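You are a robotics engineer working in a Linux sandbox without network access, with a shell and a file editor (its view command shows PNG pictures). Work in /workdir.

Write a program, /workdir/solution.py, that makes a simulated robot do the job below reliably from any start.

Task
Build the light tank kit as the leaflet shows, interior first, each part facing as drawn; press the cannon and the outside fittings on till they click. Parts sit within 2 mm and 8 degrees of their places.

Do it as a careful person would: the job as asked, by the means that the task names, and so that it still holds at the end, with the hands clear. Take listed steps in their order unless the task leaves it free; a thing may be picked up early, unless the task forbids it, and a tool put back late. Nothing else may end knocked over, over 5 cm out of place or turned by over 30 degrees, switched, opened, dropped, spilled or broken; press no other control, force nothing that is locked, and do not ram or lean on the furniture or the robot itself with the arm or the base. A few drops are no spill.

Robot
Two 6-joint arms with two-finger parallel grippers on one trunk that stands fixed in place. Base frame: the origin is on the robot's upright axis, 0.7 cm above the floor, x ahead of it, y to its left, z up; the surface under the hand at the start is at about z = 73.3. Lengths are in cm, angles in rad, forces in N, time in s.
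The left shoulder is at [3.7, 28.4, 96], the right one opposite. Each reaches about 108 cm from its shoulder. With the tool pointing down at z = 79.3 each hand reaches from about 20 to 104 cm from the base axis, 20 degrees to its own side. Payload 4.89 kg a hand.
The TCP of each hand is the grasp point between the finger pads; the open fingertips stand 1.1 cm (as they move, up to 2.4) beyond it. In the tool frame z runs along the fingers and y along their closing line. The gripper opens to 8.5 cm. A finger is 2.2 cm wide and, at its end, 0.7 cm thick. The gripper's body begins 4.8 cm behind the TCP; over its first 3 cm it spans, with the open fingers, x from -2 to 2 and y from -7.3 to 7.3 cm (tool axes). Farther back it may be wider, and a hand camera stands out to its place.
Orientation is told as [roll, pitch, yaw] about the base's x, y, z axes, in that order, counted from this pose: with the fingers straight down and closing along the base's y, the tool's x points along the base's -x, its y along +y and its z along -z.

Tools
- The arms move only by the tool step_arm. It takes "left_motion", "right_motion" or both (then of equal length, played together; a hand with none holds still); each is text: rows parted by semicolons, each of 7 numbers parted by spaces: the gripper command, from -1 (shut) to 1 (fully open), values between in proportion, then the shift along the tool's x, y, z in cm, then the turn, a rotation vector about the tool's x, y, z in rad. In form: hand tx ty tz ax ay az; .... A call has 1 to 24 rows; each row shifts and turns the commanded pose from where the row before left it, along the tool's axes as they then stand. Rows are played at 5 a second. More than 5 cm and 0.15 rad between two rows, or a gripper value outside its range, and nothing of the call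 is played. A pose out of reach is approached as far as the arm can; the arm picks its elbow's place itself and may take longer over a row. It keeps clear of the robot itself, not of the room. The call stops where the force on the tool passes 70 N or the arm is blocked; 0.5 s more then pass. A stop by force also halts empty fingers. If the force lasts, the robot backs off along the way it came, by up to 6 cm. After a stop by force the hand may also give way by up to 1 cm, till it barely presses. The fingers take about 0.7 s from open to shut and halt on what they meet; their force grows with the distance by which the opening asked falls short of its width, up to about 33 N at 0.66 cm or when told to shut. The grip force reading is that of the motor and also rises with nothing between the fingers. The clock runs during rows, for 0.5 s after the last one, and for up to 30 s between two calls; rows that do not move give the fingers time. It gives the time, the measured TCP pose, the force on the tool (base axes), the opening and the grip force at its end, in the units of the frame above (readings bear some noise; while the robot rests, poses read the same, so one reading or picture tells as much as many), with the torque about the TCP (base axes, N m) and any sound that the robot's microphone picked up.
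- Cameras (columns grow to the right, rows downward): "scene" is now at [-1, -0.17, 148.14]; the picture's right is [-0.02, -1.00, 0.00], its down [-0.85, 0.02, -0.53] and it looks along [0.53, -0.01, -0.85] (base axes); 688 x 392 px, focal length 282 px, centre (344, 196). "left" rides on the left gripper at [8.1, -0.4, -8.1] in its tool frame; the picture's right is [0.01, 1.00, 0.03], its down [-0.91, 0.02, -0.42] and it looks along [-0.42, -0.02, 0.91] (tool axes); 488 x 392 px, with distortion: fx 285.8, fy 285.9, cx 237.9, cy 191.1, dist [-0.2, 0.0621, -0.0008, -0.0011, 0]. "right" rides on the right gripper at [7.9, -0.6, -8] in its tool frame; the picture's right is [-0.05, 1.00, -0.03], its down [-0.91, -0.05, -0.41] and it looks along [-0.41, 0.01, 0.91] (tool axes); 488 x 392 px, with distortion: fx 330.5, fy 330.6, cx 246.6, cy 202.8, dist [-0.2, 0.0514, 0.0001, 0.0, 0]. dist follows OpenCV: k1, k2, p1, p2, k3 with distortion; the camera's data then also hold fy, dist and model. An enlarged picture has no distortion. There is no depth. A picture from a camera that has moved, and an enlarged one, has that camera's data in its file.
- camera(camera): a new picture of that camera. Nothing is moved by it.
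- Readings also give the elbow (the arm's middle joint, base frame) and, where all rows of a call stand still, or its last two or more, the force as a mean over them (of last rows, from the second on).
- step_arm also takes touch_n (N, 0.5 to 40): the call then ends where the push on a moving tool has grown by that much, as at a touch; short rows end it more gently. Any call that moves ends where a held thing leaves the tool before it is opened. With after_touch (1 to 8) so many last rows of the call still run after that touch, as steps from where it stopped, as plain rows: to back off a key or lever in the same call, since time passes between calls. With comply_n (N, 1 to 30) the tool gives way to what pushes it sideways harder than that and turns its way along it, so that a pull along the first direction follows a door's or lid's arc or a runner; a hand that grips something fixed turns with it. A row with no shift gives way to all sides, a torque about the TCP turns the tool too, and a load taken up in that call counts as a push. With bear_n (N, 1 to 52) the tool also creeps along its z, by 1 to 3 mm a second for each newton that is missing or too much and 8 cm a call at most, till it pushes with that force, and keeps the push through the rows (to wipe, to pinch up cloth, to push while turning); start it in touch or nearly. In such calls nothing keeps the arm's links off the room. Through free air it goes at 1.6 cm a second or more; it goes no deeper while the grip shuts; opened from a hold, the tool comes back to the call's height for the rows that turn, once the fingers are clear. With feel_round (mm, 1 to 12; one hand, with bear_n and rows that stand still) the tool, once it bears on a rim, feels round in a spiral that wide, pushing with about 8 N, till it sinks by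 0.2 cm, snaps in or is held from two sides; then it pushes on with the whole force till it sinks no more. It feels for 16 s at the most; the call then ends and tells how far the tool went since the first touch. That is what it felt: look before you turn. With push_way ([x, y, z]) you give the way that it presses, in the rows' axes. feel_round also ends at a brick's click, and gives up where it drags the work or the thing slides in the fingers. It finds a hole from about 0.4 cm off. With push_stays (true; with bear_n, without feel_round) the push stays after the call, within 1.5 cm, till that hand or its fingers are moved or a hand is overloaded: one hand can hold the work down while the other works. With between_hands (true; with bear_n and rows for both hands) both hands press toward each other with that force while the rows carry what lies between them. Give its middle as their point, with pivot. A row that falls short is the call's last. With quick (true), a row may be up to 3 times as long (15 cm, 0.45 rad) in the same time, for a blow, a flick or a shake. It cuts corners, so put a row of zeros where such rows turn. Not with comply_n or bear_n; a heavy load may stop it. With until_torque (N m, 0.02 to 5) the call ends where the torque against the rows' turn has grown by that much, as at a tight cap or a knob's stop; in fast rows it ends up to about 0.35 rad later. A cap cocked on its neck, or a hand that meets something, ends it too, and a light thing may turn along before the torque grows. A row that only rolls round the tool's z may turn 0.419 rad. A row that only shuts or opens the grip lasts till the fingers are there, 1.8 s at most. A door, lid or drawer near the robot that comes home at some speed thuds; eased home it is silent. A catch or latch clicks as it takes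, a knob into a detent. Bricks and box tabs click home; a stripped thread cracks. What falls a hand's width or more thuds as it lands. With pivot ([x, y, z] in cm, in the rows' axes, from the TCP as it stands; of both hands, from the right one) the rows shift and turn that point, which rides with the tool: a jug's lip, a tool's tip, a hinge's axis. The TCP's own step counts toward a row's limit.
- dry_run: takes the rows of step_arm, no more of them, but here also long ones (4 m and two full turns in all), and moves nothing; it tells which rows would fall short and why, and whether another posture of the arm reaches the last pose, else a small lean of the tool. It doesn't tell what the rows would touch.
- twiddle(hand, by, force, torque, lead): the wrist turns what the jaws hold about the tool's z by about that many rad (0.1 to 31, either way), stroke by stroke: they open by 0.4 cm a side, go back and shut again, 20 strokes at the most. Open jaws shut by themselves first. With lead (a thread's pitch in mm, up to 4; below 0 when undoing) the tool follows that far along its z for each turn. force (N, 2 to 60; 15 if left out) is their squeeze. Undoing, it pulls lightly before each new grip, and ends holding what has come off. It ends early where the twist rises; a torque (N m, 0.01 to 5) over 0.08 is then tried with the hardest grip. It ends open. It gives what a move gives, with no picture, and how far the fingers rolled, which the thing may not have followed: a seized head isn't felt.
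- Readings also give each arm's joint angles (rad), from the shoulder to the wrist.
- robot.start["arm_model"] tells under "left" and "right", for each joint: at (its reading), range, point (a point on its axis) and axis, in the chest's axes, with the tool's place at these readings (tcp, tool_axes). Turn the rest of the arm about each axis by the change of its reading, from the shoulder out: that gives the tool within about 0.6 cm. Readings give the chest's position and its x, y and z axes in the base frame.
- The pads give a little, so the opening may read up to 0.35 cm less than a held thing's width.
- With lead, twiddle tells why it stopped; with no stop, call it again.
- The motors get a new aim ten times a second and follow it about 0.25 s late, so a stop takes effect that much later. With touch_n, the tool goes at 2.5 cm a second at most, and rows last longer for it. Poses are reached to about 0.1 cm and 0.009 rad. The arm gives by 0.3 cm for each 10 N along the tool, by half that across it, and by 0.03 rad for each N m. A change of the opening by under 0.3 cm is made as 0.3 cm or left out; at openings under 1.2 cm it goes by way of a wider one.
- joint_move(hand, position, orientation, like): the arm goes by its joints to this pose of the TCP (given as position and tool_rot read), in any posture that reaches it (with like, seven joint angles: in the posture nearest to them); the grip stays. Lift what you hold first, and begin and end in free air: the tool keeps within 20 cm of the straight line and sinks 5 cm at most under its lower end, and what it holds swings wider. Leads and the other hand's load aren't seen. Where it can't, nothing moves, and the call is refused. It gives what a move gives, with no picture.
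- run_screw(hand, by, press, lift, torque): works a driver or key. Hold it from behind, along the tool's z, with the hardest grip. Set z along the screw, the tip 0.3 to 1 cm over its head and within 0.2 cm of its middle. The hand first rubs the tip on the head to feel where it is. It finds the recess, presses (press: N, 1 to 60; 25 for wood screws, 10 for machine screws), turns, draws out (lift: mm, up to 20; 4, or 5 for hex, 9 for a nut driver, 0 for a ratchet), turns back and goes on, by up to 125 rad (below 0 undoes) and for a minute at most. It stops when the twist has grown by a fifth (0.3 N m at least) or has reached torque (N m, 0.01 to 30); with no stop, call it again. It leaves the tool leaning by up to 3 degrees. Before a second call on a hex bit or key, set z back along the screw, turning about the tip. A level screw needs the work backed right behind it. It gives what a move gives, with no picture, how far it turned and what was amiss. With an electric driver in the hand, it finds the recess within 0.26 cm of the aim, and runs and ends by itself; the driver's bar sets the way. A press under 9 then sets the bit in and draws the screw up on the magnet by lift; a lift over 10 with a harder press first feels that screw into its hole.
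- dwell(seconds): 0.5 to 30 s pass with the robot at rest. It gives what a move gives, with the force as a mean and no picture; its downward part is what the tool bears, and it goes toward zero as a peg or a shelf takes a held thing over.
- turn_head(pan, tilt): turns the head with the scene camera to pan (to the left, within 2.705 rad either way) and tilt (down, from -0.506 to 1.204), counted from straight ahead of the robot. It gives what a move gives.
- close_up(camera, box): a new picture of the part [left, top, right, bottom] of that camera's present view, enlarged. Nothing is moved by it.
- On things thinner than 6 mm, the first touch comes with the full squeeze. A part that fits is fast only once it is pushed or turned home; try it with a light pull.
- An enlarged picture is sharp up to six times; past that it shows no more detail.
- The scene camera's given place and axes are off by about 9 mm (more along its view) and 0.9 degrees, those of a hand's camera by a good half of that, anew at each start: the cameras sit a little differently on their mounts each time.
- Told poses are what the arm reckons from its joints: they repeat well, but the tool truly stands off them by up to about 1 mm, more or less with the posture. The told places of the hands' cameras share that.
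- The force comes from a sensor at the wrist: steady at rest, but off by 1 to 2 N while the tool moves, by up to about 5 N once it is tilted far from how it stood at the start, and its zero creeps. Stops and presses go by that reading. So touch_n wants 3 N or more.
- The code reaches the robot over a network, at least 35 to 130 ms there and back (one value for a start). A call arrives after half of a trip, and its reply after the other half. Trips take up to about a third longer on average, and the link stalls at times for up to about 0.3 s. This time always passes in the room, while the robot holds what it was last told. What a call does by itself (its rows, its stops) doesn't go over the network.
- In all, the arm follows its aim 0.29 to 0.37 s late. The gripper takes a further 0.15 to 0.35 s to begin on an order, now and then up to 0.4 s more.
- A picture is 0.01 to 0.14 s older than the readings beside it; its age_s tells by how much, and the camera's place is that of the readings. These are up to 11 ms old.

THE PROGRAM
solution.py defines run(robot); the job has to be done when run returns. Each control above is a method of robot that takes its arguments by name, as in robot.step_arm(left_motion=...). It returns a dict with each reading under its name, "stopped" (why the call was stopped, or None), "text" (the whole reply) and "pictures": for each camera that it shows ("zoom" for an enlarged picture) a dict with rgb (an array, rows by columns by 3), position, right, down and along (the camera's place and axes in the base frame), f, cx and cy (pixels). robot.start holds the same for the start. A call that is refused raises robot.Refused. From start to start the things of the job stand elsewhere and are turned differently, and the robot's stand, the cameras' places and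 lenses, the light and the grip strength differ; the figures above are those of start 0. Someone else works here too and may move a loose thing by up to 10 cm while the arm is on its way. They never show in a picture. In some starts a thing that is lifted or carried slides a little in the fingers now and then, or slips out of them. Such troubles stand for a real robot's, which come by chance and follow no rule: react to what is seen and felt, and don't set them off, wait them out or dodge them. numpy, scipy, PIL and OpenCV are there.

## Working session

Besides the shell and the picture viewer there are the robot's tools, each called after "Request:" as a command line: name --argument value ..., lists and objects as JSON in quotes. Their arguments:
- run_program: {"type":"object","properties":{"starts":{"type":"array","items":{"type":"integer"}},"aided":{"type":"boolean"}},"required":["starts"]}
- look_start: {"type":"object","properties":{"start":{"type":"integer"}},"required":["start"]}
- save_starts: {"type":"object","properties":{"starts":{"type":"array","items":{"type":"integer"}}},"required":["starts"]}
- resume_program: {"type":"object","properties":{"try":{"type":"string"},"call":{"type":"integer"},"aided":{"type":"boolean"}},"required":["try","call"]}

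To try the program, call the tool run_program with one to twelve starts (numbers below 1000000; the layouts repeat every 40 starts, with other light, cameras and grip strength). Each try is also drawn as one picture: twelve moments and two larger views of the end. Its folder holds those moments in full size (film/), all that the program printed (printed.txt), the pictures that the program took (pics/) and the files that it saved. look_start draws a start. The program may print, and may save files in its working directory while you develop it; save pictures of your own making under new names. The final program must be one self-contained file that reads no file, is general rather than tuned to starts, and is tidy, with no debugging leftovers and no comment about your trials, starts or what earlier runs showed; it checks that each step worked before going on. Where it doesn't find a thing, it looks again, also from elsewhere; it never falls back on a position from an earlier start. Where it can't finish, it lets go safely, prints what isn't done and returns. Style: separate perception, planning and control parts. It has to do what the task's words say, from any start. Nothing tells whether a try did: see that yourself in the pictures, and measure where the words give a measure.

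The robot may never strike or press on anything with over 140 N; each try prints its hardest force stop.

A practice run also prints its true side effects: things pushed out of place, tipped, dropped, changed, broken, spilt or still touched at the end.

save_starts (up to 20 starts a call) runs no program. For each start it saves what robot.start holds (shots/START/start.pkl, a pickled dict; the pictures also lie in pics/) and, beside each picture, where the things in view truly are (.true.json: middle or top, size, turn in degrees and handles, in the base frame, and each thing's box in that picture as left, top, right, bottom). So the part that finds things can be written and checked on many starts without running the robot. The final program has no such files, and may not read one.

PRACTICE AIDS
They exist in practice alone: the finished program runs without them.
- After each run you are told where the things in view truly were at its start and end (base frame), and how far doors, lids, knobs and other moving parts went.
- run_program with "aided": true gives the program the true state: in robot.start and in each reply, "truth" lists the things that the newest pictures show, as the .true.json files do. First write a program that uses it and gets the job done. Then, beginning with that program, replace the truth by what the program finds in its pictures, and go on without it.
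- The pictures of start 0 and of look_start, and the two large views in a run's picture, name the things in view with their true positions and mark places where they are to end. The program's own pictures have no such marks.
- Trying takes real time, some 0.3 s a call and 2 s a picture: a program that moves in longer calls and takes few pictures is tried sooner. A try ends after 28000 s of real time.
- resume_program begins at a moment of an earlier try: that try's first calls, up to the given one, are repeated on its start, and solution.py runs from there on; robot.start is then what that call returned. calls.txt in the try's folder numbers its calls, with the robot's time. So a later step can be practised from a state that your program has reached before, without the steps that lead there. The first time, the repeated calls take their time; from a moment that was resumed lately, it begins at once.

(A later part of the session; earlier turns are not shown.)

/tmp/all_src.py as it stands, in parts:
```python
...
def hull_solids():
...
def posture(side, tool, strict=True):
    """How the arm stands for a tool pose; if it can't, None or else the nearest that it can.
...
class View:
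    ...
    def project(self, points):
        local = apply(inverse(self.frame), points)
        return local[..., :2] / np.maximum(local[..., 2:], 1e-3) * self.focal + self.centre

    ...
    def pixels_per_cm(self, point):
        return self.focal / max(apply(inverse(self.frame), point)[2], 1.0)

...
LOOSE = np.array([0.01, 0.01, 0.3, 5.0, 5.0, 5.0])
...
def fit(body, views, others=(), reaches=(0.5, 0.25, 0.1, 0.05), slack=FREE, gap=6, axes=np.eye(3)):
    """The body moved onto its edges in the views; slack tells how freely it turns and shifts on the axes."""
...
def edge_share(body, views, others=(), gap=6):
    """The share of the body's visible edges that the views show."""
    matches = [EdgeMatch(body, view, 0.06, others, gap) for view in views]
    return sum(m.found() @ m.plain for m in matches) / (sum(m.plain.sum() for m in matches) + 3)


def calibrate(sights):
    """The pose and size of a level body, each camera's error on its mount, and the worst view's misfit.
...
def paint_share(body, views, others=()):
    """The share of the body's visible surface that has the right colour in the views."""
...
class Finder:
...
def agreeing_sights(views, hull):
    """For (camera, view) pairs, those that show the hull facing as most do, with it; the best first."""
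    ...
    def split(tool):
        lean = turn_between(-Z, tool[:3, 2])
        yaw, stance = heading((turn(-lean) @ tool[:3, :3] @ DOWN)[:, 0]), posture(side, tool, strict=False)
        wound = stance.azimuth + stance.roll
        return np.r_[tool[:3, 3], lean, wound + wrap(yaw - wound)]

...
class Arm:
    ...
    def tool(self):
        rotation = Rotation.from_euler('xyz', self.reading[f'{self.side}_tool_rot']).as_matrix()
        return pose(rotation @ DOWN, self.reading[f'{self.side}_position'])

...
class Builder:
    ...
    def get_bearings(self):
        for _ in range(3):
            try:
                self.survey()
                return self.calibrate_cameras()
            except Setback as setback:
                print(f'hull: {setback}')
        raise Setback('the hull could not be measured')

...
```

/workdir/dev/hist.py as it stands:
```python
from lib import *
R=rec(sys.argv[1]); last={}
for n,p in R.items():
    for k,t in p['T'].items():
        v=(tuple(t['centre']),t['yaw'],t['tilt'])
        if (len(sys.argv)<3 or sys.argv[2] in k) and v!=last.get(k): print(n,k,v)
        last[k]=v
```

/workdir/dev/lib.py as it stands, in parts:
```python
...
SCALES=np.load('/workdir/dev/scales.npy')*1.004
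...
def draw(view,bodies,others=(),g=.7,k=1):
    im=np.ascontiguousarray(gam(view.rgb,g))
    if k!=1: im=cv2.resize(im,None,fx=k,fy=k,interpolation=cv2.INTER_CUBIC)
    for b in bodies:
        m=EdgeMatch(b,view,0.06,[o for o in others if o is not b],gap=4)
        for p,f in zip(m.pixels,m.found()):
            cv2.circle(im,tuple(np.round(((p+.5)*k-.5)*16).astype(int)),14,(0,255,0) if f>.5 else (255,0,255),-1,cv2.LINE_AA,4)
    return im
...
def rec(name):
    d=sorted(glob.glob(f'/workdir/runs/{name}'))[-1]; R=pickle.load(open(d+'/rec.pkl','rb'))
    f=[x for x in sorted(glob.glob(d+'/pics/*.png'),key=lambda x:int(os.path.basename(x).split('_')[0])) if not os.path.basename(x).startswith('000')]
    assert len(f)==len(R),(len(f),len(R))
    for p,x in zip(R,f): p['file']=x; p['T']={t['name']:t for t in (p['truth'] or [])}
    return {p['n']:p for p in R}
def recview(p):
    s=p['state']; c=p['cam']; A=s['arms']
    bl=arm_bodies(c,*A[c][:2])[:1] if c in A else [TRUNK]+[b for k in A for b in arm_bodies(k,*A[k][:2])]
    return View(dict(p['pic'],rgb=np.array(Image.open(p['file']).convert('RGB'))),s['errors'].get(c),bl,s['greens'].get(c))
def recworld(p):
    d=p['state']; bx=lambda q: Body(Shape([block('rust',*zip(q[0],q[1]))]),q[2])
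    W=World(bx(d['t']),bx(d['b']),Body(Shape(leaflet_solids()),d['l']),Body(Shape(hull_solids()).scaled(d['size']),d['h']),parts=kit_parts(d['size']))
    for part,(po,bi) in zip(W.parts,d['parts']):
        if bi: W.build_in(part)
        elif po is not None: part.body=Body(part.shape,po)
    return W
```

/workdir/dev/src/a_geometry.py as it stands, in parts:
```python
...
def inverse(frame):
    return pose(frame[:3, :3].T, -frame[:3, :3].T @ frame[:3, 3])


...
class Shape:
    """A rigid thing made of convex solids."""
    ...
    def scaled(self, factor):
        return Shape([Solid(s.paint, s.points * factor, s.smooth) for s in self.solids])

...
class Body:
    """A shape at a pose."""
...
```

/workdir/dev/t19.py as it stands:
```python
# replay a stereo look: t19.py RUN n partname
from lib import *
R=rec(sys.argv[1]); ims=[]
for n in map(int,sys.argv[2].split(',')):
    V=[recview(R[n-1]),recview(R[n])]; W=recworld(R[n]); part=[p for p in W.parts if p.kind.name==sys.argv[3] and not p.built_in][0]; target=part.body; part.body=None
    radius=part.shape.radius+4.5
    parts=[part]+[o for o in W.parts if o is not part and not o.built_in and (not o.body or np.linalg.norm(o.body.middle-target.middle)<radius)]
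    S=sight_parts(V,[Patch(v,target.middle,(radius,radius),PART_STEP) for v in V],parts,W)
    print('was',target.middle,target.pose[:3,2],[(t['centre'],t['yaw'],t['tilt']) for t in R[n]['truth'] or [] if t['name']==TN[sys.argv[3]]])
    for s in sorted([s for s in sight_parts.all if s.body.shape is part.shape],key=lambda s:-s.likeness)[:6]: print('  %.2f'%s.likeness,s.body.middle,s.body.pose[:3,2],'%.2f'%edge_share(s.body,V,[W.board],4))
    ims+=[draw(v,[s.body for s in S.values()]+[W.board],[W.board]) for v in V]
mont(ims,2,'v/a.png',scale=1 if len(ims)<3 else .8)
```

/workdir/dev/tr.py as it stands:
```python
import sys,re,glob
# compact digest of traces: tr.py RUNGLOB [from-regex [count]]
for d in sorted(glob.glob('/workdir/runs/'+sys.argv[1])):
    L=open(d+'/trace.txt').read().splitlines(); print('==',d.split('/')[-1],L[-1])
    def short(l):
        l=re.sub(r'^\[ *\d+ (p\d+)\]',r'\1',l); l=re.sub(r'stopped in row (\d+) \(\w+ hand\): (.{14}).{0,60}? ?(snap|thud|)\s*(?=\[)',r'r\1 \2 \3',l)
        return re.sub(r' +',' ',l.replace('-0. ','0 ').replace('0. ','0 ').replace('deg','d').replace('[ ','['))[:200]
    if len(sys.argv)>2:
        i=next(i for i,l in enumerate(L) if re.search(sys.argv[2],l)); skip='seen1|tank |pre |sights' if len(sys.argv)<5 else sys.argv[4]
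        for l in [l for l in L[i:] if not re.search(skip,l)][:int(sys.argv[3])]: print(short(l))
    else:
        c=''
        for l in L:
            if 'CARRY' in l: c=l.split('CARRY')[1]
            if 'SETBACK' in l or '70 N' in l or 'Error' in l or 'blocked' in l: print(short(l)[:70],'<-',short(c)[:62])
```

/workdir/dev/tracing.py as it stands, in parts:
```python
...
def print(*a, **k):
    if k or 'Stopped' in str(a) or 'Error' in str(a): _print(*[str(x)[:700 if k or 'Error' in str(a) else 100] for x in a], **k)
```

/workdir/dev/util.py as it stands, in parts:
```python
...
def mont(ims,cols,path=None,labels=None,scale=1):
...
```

```bash
cd /workdir/dev; python tr.py '013*'; grep -h CAL ../runs/013*/trace.txt | cut -c1-75; python -c "
from lib import *
print(SCALES[[2,3,4,6,7,8]].round(4).tolist())"
```

```text
== 013_start2 [1462 p248] END
p17 SETBACK its views do not agree <- 
p85 SETBACK it does not go onto its pegs <-  fuel cell right c1.5 t0/0 Y z1.78 w3.59 f0.00 o1.1 SEAT
p102 SETBACK it does not go onto its pegs <-  fuel cell right c1.4 t0/0 Y z1.78 w3.59 f0.00 o1.1 SEAT
p119 SETBACK it does not go onto its pegs <-  fuel cell right c1.4 t0/0 Y z1.78 w3.59 f0.00 o1.1 SEAT
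p136 SETBACK it does not go onto its pegs <-  fuel cell right c1.4 t0/0 Y z1.78 w3.59 f0.00 o1.1 SEAT
p153 SETBACK it does not go onto its pegs <-  fuel cell right c1.4 t0/0 Y z1.78 w3.59 f0.00 o1.1 SEAT
p163 SETBACK it has slipped from the fingers <-  fuel cell right c1.4 t0/0 Y z1.78 w3.59 f0.00 o1.1 SEAT
p180 SETBACK it does not go onto its pegs <-  fuel cell right c1.4 t0/0 Y z1.78 w3.59 f0.00 o1.1 SEAT
p197 SETBACK it does not go onto its pegs <-  fuel cell right c1.4 t0/0 Y z1.78 w3.59 f0.00 o1.1 SEAT
p214 SETBACK it does not go onto its pegs <-  fuel cell right c1.4 t0/0 Y z1.78 w3.59 f0.00 o1.1 SEAT
p231 SETBACK it does not go onto its pegs <-  fuel cell right c1.4 t0/0 Y z1.78 w3.59 f0.00 o1.1 SEAT
p248 SETBACK it does not go onto its pegs <-  fuel cell right c1.4 t0/0 Y z1.78 w3.59 f0.00 o1.1 SEAT
p248 SETBACK the fuel cell could not be built in <-  fuel cell right c1.4 t0/0 Y z1.78 w3.59 f0.00 o1.1 SEAT
== 013_start3 [3614 p761] END
p30 SETBACK it meets something over its seat <-  gearbox left c1.0 t0/0 Y z1.95 w3.56 f0.00 o1.1 SEAT
p41 SETBACK it has slipped from the fingers <-  gearbox right c0.9 t0/0 Y z1.95 w3.56 f0.00 o1.1 SEAT
p113 SETBACK it is nowhere to be seen <-  gearbox right c0.9 t0/0 Y z1.95 w3.56 f0.00 o1.1 SEAT
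p185 SETBACK it is nowhere to be seen <-  gearbox right c0.9 t0/0 Y z1.95 w3.56 f0.00 o1.1 SEAT
p257 SETBACK it is nowhere to be seen <-  gearbox right c0.9 t0/0 Y z1.95 w3.56 f0.00 o1.1 SEAT
p329 SETBACK it is nowhere to be seen <-  gearbox right c0.9 t0/0 Y z1.95 w3.56 f0.00 o1.1 SEAT
p401 SETBACK it is nowhere to be seen <-  gearbox right c0.9 t0/0 Y z1.95 w3.56 f0.00 o1.1 SEAT
p473 SETBACK it is nowhere to be seen <-  gearbox right c0.9 t0/0 Y z1.95 w3.56 f0.00 o1.1 SEAT
p545 SETBACK it is nowhere to be seen <-  gearbox right c0.9 t0/0 Y z1.95 w3.56 f0.00 o1.1 SEAT
p617 SETBACK it is nowhere to be seen <-  gearbox right c0.9 t0/0 Y z1.95 w3.56 f0.00 o1.1 SEAT
p689 SETBACK it is nowhere to be seen <-  gearbox right c0.9 t0/0 Y z1.95 w3.56 f0.00 o1.1 SEAT
p761 SETBACK it is nowhere to be seen <-  gearbox right c0.9 t0/0 Y z1.95 w3.56 f0.00 o1.1 SEAT
p761 SETBACK the gearbox could not be built in <-  gearbox right c0.9 t0/0 Y z1.95 w3.56 f0.00 o1.1 SEAT
== 013_start4 [ 916 p151] END
== 013_start6 [1166 p208] END
p112 SETBACK the fingers did not get hold of it <-  searchlight left c8.6 t25/59 X z0.79 w2.14 f0.22 o1.1 MOVE [5
p128 SETBACK the fingers did not get hold of it <-  searchlight left c10.1 t27/59 X z0.45 w2.14 f0.56 o1.1 MOVE [
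p144 SETBACK the fingers did not get hold of it <-  searchlight left c11.5 t25/59 X z0.79 w2.14 f0.22 o1.1 MOVE [
== 013_start7 [ 924 p156] END
== 013_start8 [ 283 p51] END
p17 SETBACK its views do not agree <- 
p34 SETBACK its views do not agree <- 
p51 SETBACK its views do not agree <- 
p51 SETBACK the hull could not be measured <- 
[  80 p17] CAL [72.48 -1.82 75.94] -107.01 size 0.9996 misfit 0.410 {'left'
[ 181 p34] CAL [72.47 -1.73 75.82] -107.17 size 0.9969 misfit 0.109 {'left'
[  82 p17] CAL [69.9  -3.37 74.79] -83.67 size 1.0472 misfit 0.038 {'left':
[  81 p17] CAL [56.51 -2.29 73.99] 82.15 size 1.0173 misfit 0.051 {'left': 
[  81 p17] CAL [43.98 -2.01 75.41] -85.46 size 0.9733 misfit 0.075 {'left':
[  80 p17] CAL [50.34  0.55 75.12] -90.67 size 0.9245 misfit 0.044 {'left':
[  81 p17] CAL [ 67.33 -24.26  74.36] -86.28 size 1.0549 misfit 0.197 {'lef
[ 188 p34] CAL [ 67.33 -24.25  74.4 ] -86.30 size 1.0557 misfit 0.190 {'lef
[ 276 p51] CAL [ 67.34 -24.26  74.4 ] -86.26 size 1.0554 misfit 0.218 {'lef
[0.9946, 1.0515, 1.0213, 0.9757, 0.9251, 1.0532]
```

```bash
cd /workdir/dev; python tr.py '013_start3' 'CARRY gear' 14 'seen1|pre |trim' | cut -c1-150;  python tr.py '013_start2' 'CARRY fuel' 22 'seen1|pre |trim' | cut -c1-130; python hist.py 013_start2 'fuel cell' | head -8;  python hist.py 013_start3 'gearbox' | head -8; python hist.py 013_start3 'hull' | head -3
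```

```text
== 013_start3 [3614 p761] END
p27 CARRY gearbox left c1.0 t0/0 Y z1.95 w3.56 f0.00 o1.1 SEAT
p28 held 3.56 [0.01 0 0.06] [0 0 0.]d
p29 load 0.13 [-0.03 -0.03 0 ] [0.1 0 -0.2]d* | 0.14 [1.14 -0.02 -0.29] [ 0.1 -22.5 0.6]d
p29 tank 0.72 [0.01 0.05 -0.07] [0 -0.1 0 ]d
p30 load 0.18 [0.07 0.03 0 ] [0.1 0 0 ]d* | 0.19 [1.28 0.05 -0.23] [0 -23.9 -0.3]d
p30 tank 0.76 [0.01 -0.01 -0.02] [0 0 -0.]d
p30 left r5 changed by as [70.97 -12.45 81.95] [-0.7, -1.2, 1.7] 3.56
p30 SETBACK it meets something over its seat
p37 left r14 changed by as [57.51 -1.24 80.28] [-0.7, -0.4, 1.2] 3.56
p37 let go at [-12.64 -12.14 -0.34] [ 0.1 0 -141.5]d 3.56
p39 seen2 gearbox 0.69 [57.5 -1.3 76.6] t0 | unseen []
p39 CARRY gearbox right c0.9 t0/0 Y z1.95 w3.56 f0.00 o1.1 SEAT
p40 held 3.56 [0.04 0 0.02] [0 0 0.]d
p41 load 0.68 [-0.07 0.01 0 ] [0 0 -0.1]d* | 0.71 [-0.04 0.01 -0.02] [0 -0.6 -0.1]d
== 013_start2 [1462 p248] END
p74 CARRY fuel cell right c3.9 t45/45 Y z2.01 w3.59 f0.00 o1.1 MOVE [57.92 1.03 77.67]
p75 held 3.56 [0.03 0 0 ] [0 0 0.]d
p75 right r18 changed by as [56.59 -0.3 79.44] [0.6, 1.6, -0.4] 3.56
p75 let go at [10.98 -14.53 -1.76] [-0.8 -0.9 152.5]d 3.56
p77 seen2 fuel cell 0.44 [57.9 1.2 77.7] t0 | unseen []
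p77 CARRY fuel cell right c1.5 t0/0 Y z1.78 w3.59 f0.00 o1.1 SEAT
p78 held 3.56 [-0.08 0 -0.08] [0 0 0.]d
p79 load 0.47 [0.06 -0.05 0 ] [0 0 -0.3]d* | 0.49 [0.01 -0.04 0.05] [0 0.4 -0.3]d
p79 tank 0.55 [0 0.29 -0.16] [0 0 0.2]d
p80 load 0.37 [-0.03 -0.01 0 ] [0 0 0.]d* | 0.35 [-0.08 0 0.08] [0 -0.8 0 ]d
p80 tank 0.57 [0.02 0.01 0.03] [0 0 -0.1]d
p80 right r9 changed by as [75.43 7.25 82.21] [-0.2, -0.4, 1.3] 3.56
p81 load 0.36 [-0.01 0 0 ] [0 0 0.]d* | 0.33 [-0.06 0.01 0.08] [0 -0.8 0 ]d
p81 tank 0.59 [0.01 -0.02 0 ] [0 0 -0.]d
p81 right r9 changed by as [75.44 7.17 82.18] [-0.2, 0.1, 1.3] 3.56
p82 load 0.32 [0.04 -0.01 0 ] [0 0 0.1]d* | 0.33 [-0.04 0.01 0.13] [0 -1.1 0 ]d
p82 tank 0.56 [0.01 0.01 -0.01] [0 0 0.]d
p82 right r9 changed by as [75.35 7.15 82.22] [-0.2, -0.3, 1.7] 3.56
p83 load 0.31 [-0.02 0.01 0 ] [0 0 0.1]d* | 0.32 [-0.09 0.02 0.1 ] [0 -0.7 0 ]d
p83 tank 0.58 [-0.03 0.01 0 ] [0 0 -0.]d
p83 right r8 changed by as [75.51 7.32 82.45] [-0.1, -0.5, 0.8] 3.56
p84 load 0.34 [0.01 0.01 0 ] [0 0 -0.]d* | 0.34 [-0.05 0.02 0.08] [0 -0.6 -0.1]d
1 model fuel cell ((86.7, -39.9, 75.7), -54.0, 90)
76 model fuel cell ((58.0, 1.3, 77.4), -134.0, 180)
79 model fuel cell ((75.1, 7.3, 84.4), -107.0, 179)
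80 model fuel cell ((75.3, 7.4, 80.2), -107.0, 180)
81 model fuel cell ((75.3, 7.4, 80.1), -107.0, 179)
82 model fuel cell ((75.2, 7.3, 80.2), -107.0, 179)
83 model fuel cell ((75.2, 7.3, 80.1), -107.0, 179)
84 model fuel cell ((75.4, 7.4, 80.1), -107.0, 180)
1 model gearbox ((80.6, 24.6, 76.7), 93.0, 0)
29 model gearbox ((71.0, -12.6, 82.3), 97.0, 2)
30 model gearbox ((70.9, -12.5, 78.4), 97.0, 2)
31 model gearbox ((35.3, 34.0, 106.8), -180.0, 3)
38 model gearbox ((57.5, -1.3, 76.7), 135.0, 0)
41 model gearbox ((71.0, -12.5, 83.3), -84.0, 0)
42 model gearbox ((70.9, -12.5, 78.4), -84.0, 0)
1 tank lower hull ((69.9, -3.7, 77.5), -84.0, 0)
```

```bash
cd /workdir/dev; python tr.py '013_start6' 'CARRY search' 22 'seen1|trim|tank|load' | cut -c1-130; python hist.py 013_start6 'search' | head -6; python t19.py 013_start2 74,77 'fuel cell' | cut -c1-100 | uniq
```

```text
== 013_start6 [1166 p208] END
p111 CARRY searchlight left c8.6 t25/59 X z0.79 w2.14 f0.22 o1.1 MOVE [56.96 -1.21 76.43]
p112 pre 0.77 [-0.01 0 -0.02] [0 -0.3 0 ]d
p112 SETBACK the fingers did not get hold of it
p127 seen2 searchlight 0.69 [42.5 36.3 76.1] t87 | unseen []
p127 CARRY searchlight left c10.1 t27/59 X z0.45 w2.14 f0.56 o1.1 MOVE [56.96 -1.21 76.43]
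p128 pre 0.75 [0.01 0 0.01] [-0.2 -0.5 0 ]d
p128 SETBACK the fingers did not get hold of it
p143 seen2 searchlight 0.66 [42.5 36.3 76.1] t85 | unseen []
p143 CARRY searchlight left c11.5 t25/59 X z0.79 w2.14 f0.22 o1.1 MOVE [56.96 -1.21 76.43]
p144 pre 0.80 [0.02 0 0.01] [0 -0.5 -0.1]d
p144 SETBACK the fingers did not get hold of it
p159 seen2 searchlight 0.64 [42.5 36.3 76.1] t85 | unseen []
p159 CARRY searchlight left c12.8 t25/59 X z0.45 w2.14 f0.56 o1.1 MOVE [56.96 -1.21 76.43]
p160 pre 0.79 [0 0 -0.01] [0 -0.8 0 ]d
p160 held 2.16 [0.02 0 0 ] [0 0 0.]d
p160 left r16 changed by as [56.99 1. 77.64] [-1.2, -0.7, 0.8] 2.16
p160 let go at [-3.34 14.62 -8.15] [-0.2 0 85.6]d 2.16
p162 seen2 searchlight 0.67 [56.8 -0.8 76.4] t0 | unseen []
p162 CARRY searchlight right c1.5 t0/0 Y z0.53 w1.36 f0.00 o1.1 SEAT
p163 pre 0.67 [-0.04 0.07 0 ] [0 0 0.4]d
p163 held 1.35 [-0.09 0 0 ] [0 0 0.]d
p165 right r12 changed by as snap[42.57 -5.74 87.07] [-0.6, 0.9, -0.2] 1.35
1 model searchlight ((42.4, 36.3, 76.1), -69.0, 86)
161 model searchlight ((56.7, -0.8, 76.5), -10.0, 0)
164 model searchlight ((42.7, -5.7, 87.3), -85.0, 0)
165 model searchlight ((42.4, -5.7, 86.2), -85.0, 1)
166 model searchlight ((42.5, -5.6, 85.1), -85.0, 0)
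172 model searchlight ((42.6, -5.7, 85.1), -86.0, 0)
was [ 86.98  -40.218  75.79 ] [ 0.684 -0.729  0.003] [([86.7, -39.9, 75.7], -54.0, 90)]
  0.55 [ 86.618 -39.955  75.799] [-0.687  0.727  0.   ] 0.73
  0.55 [ 86.619 -39.956  75.8  ] [-0.687  0.727 -0.001] 0.73
  0.54 [ 86.825 -40.177  75.813] [ 0.686 -0.728  0.008] 0.72
  0.23 [ 86.886 -40.429  76.825] [ 0.331  0.212 -0.92 ] 0.38
was [57.918  1.027 77.667] [0. 0. 1.] [([58.0, 1.3, 77.4], -134.0, 180)]
  0.44 [57.868  1.167 77.678] [ 0.004 -0.005  1.   ] 0.35
  0.42 [57.873  1.31  77.682] [ 0.028  0.043 -0.999] 0.55
  0.31 [57.955  1.15  77.723] [ 0.712 -0.699 -0.063] 0.44
```

View /workdir/dev/v/a.png

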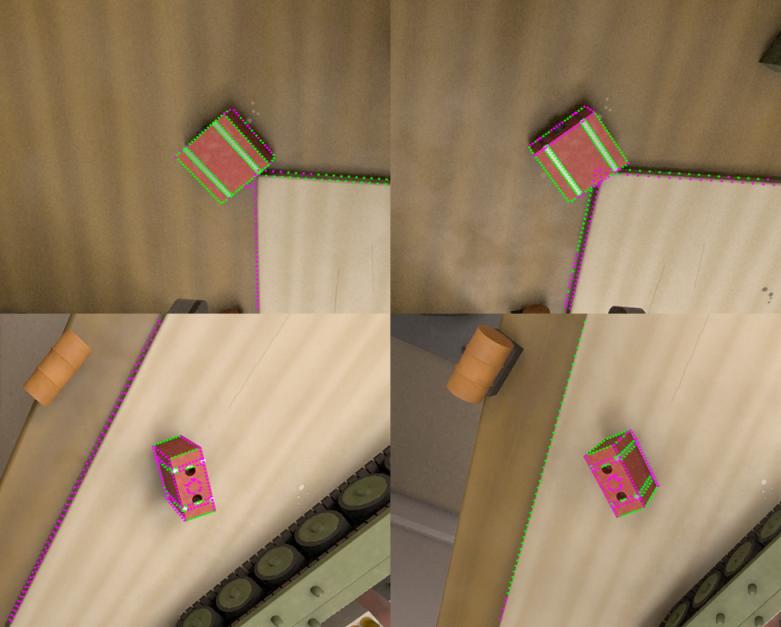

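```bash
cd /workdir/dev; cat > t22.py <<'E'
from lib import *
for r in sys.argv[1:]:
    R=rec(r); P=[]
    for n,p in R.items():
        if 'calibrate_cameras' in p['where']:
            if p['cam']=='scene': break
            P.append(p)
    hull=Body(Shape(hull_solids()),P[0]['state']['h']); S=agreeing_sights([(p['cam'],recview(p)) for p in P],hull)
    f,s,e,m=calibrate(S); print(r,len(P),len(S),s,SCALES[int(r.split('start')[1])%40],m,f[:3,3]); ims=[]
    for c,v,b in S:
        H=Body(hull.shape.scaled(s),f); g=fit(H,[v],(),(.3,.15,.08,.05),LOOSE); d=np.abs(v.project(b.points)-v.project(H.points)).max()/v.pixels_per_cm(H.middle)
        print('  ',c,'%.2f %.2f %.2f d%.2f'%(edge_share(b,[v]),edge_share(H,[v]),edge_share(g,[v]),d),(g.middle-H.middle).round(2),'%.0f'%np.linalg.norm(v.eye-H.middle)); ims.append((d,draw(v,[b])))
    mont([i for _,i in sorted(ims,key=lambda x:-x[0])[:2]],2,'v/a.png')
E
python t22.py 013_start8; python - <<'E'
from lib import *
R=rec('013_start6'); f=os.path.basename(R[112]['file']); print(f); L=open('/workdir/runs/013_start6/calls.txt').read().splitlines()
k=[i for i,l in enumerate(L) if 'close_up' in l or 'camera' in l][111]; print(L[k-3:k+7])
E
```

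```text
013_start8 14 12 1.055102766818015 1.053210022934491 0.19652716861933095 [ 67.328 -24.257  74.359]
   right 0.24 0.79 0.86 d4.51 [-0.03  0.05 -0.01] 23
   left 0.24 0.82 0.86 d0.55 [-0.05  0.06  0.12] 36
   left 0.29 0.80 0.86 d0.82 [-0.03  0.    0.08] 23
   left 0.26 0.74 0.86 d0.47 [ 0.01 -0.02  0.08] 36
   left 0.33 0.69 0.82 d0.59 [0.03 0.1  0.04] 23
   right 0.33 0.80 0.84 d1.51 [-0.03  0.02  0.1 ] 35
   left 0.14 0.76 0.79 d0.83 [-0.08 -0.02  0.1 ] 28
   right 0.14 0.68 0.78 d3.05 [ 0.01  0.09 -0.03] 28
   right 0.14 0.74 0.78 d1.82 [-0.03  0.03 -0.  ] 27
   left 0.34 0.75 0.85 d1.47 [-0.1   0.13  0.12] 28
   right 0.09 0.65 0.71 d3.70 [-0.    0.05  0.01] 36
   right 0.19 0.63 0.68 d1.82 [-0.03  0.08 -0.01] 22
334_zoom.png
['292 631.1 s step_arm', '293 631.1 s close_up', '294 635.2 s step_arm', '295 635.2 s close_up', '296 636.4 s step_arm', '297 637.7 s step_arm', '298 640.8 s step_arm', '299 642.9 s step_arm', '300 642.9 s camera', '301 643.0 s close_up']
```

```bash
cd /workdir/dev; grep -A2 "p112" ../runs/013_start6/trace.txt | head -4 | cut -c1-200; python - <<'E'
from lib import *
R=rec('013_start6'); L=open('/workdir/runs/013_start6/calls.txt').read().splitlines()
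K=[i for i,l in enumerate(L) if 'close_up' in l or 'camera' in l]; print(len(K),len(R),R[112]['where'][-4:],R[113]['where'][-4:])
for n in (112,160): k=K[n-1]; print(n,L[k-1:k+5])
for n in (112,128,144,160):
    t=R[n]['state']['arms']['left'][0]; print(t[:3,3],t[:3,2],t[:3,0],posture('left',t)[:3])
E
```

```text
[ 662 p112]   pre 0.77 [-0.01  0.   -0.02] [ 0.  -0.3 -0. ]deg
[ 663 p112] SETBACK the fingers did not get hold of it
[ 676 p125]  trim [0. 0. 0. 0.] [0. 0. 0.] [0. 0. 0.]deg
[ 681 p125]  seen1 hatch 0.87; crate 0.73; crate 0.72; cupola 0.73; drum 0.66; drum 0.64; searchlight 0.65 | unseen []
208 208 ['pick_up', 'from_hand', '_enlarged', 'f'] ['build_in', 'take_stock', 'panorama', 'f']
112 ['294 635.2 s step_arm', '295 635.2 s close_up', '296 636.4 s step_arm', '297 637.7 s step_arm', '298 640.8 s step_arm', '299 642.9 s step_arm']
160 ['366 726.1 s step_arm', '367 726.2 s close_up', '368 728.9 s step_arm', '369 730.6 s step_arm', '370 736.2 s step_arm', '371 737.5 s step_arm']
[41.73 36.05 82.81] [ 0.413  0.143 -0.9  ] [-0.842 -0.318 -0.437] (np.float64(0.16033536245635333), np.float64(-0.9313086296352524), np.float64(0.1807977300787504))
[41.93 36.09 82.86] [ 0.428  0.155 -0.89 ] [-0.831 -0.319 -0.456] (np.float64(0.1511016452711445), np.float64(-0.9322236065207282), np.float64(0.1926500949086141))
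[41.68 36.12 82.84] [ 0.408  0.137 -0.902] [-0.842 -0.325 -0.43 ] (np.float64(0.1687587678317536), np.float64(-0.9313206458028435), np.float64(0.18001754841485562))
[42.02 36.19 82.75] [ 0.408  0.155 -0.9  ] [-0.84  -0.323 -0.437] (np.float64(0.1518061625148629), np.float64(-0.9271133940143952), np.float64(0.19411506982820745))
```

```bash
cd /workdir/dev; cat > t23.py <<'E'
from lib import *
ims=[]
for r,ns in (('012_start0',(128,134,122,40)),('013_start3',(29,30))):
    R=rec(r)
    for n in ns:
        p=R[n]; v=recview(p); W=recworld(p); tool,op,k,(hold,w)=p['state']['arms'][p['cam']]; b=Body(W.parts[k].shape,tool@inverse(hold))
        print(n,W.parts[k].kind.name,edge_share(b,[v],[W.tank],4),paint_share(b,[v],[W.tank]),v.pixels_per_cm(b.middle))
        x,y=v.project(b.middle).astype(int); im=np.pad(draw(v,[b],[W.tank],k=2),((200,200),(200,200),(0,0))); ims.append(im[2*y+40:2*y+360,2*x+30:2*x+370])
mont(ims,3,'v/a.png')
E
python t23.py
```

```text
128 cupola 0.5047518694622988 0.27794085015443254 21.688019349626575
134 hatch 0.582207145159529 0.2769557371538522 21.316802903118603
122 searchlight 0.3898727152467485 0.7073403421123212 23.106365864609455
40 seat 0.5808436844354095 0.4218056398606154 21.715205937179107
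29 gearbox 0.20139658481806028 0.5602456245731984 30.56985504469061
30 gearbox 0.25447952674664265 0.5414548758538683 23.469588549471062
```

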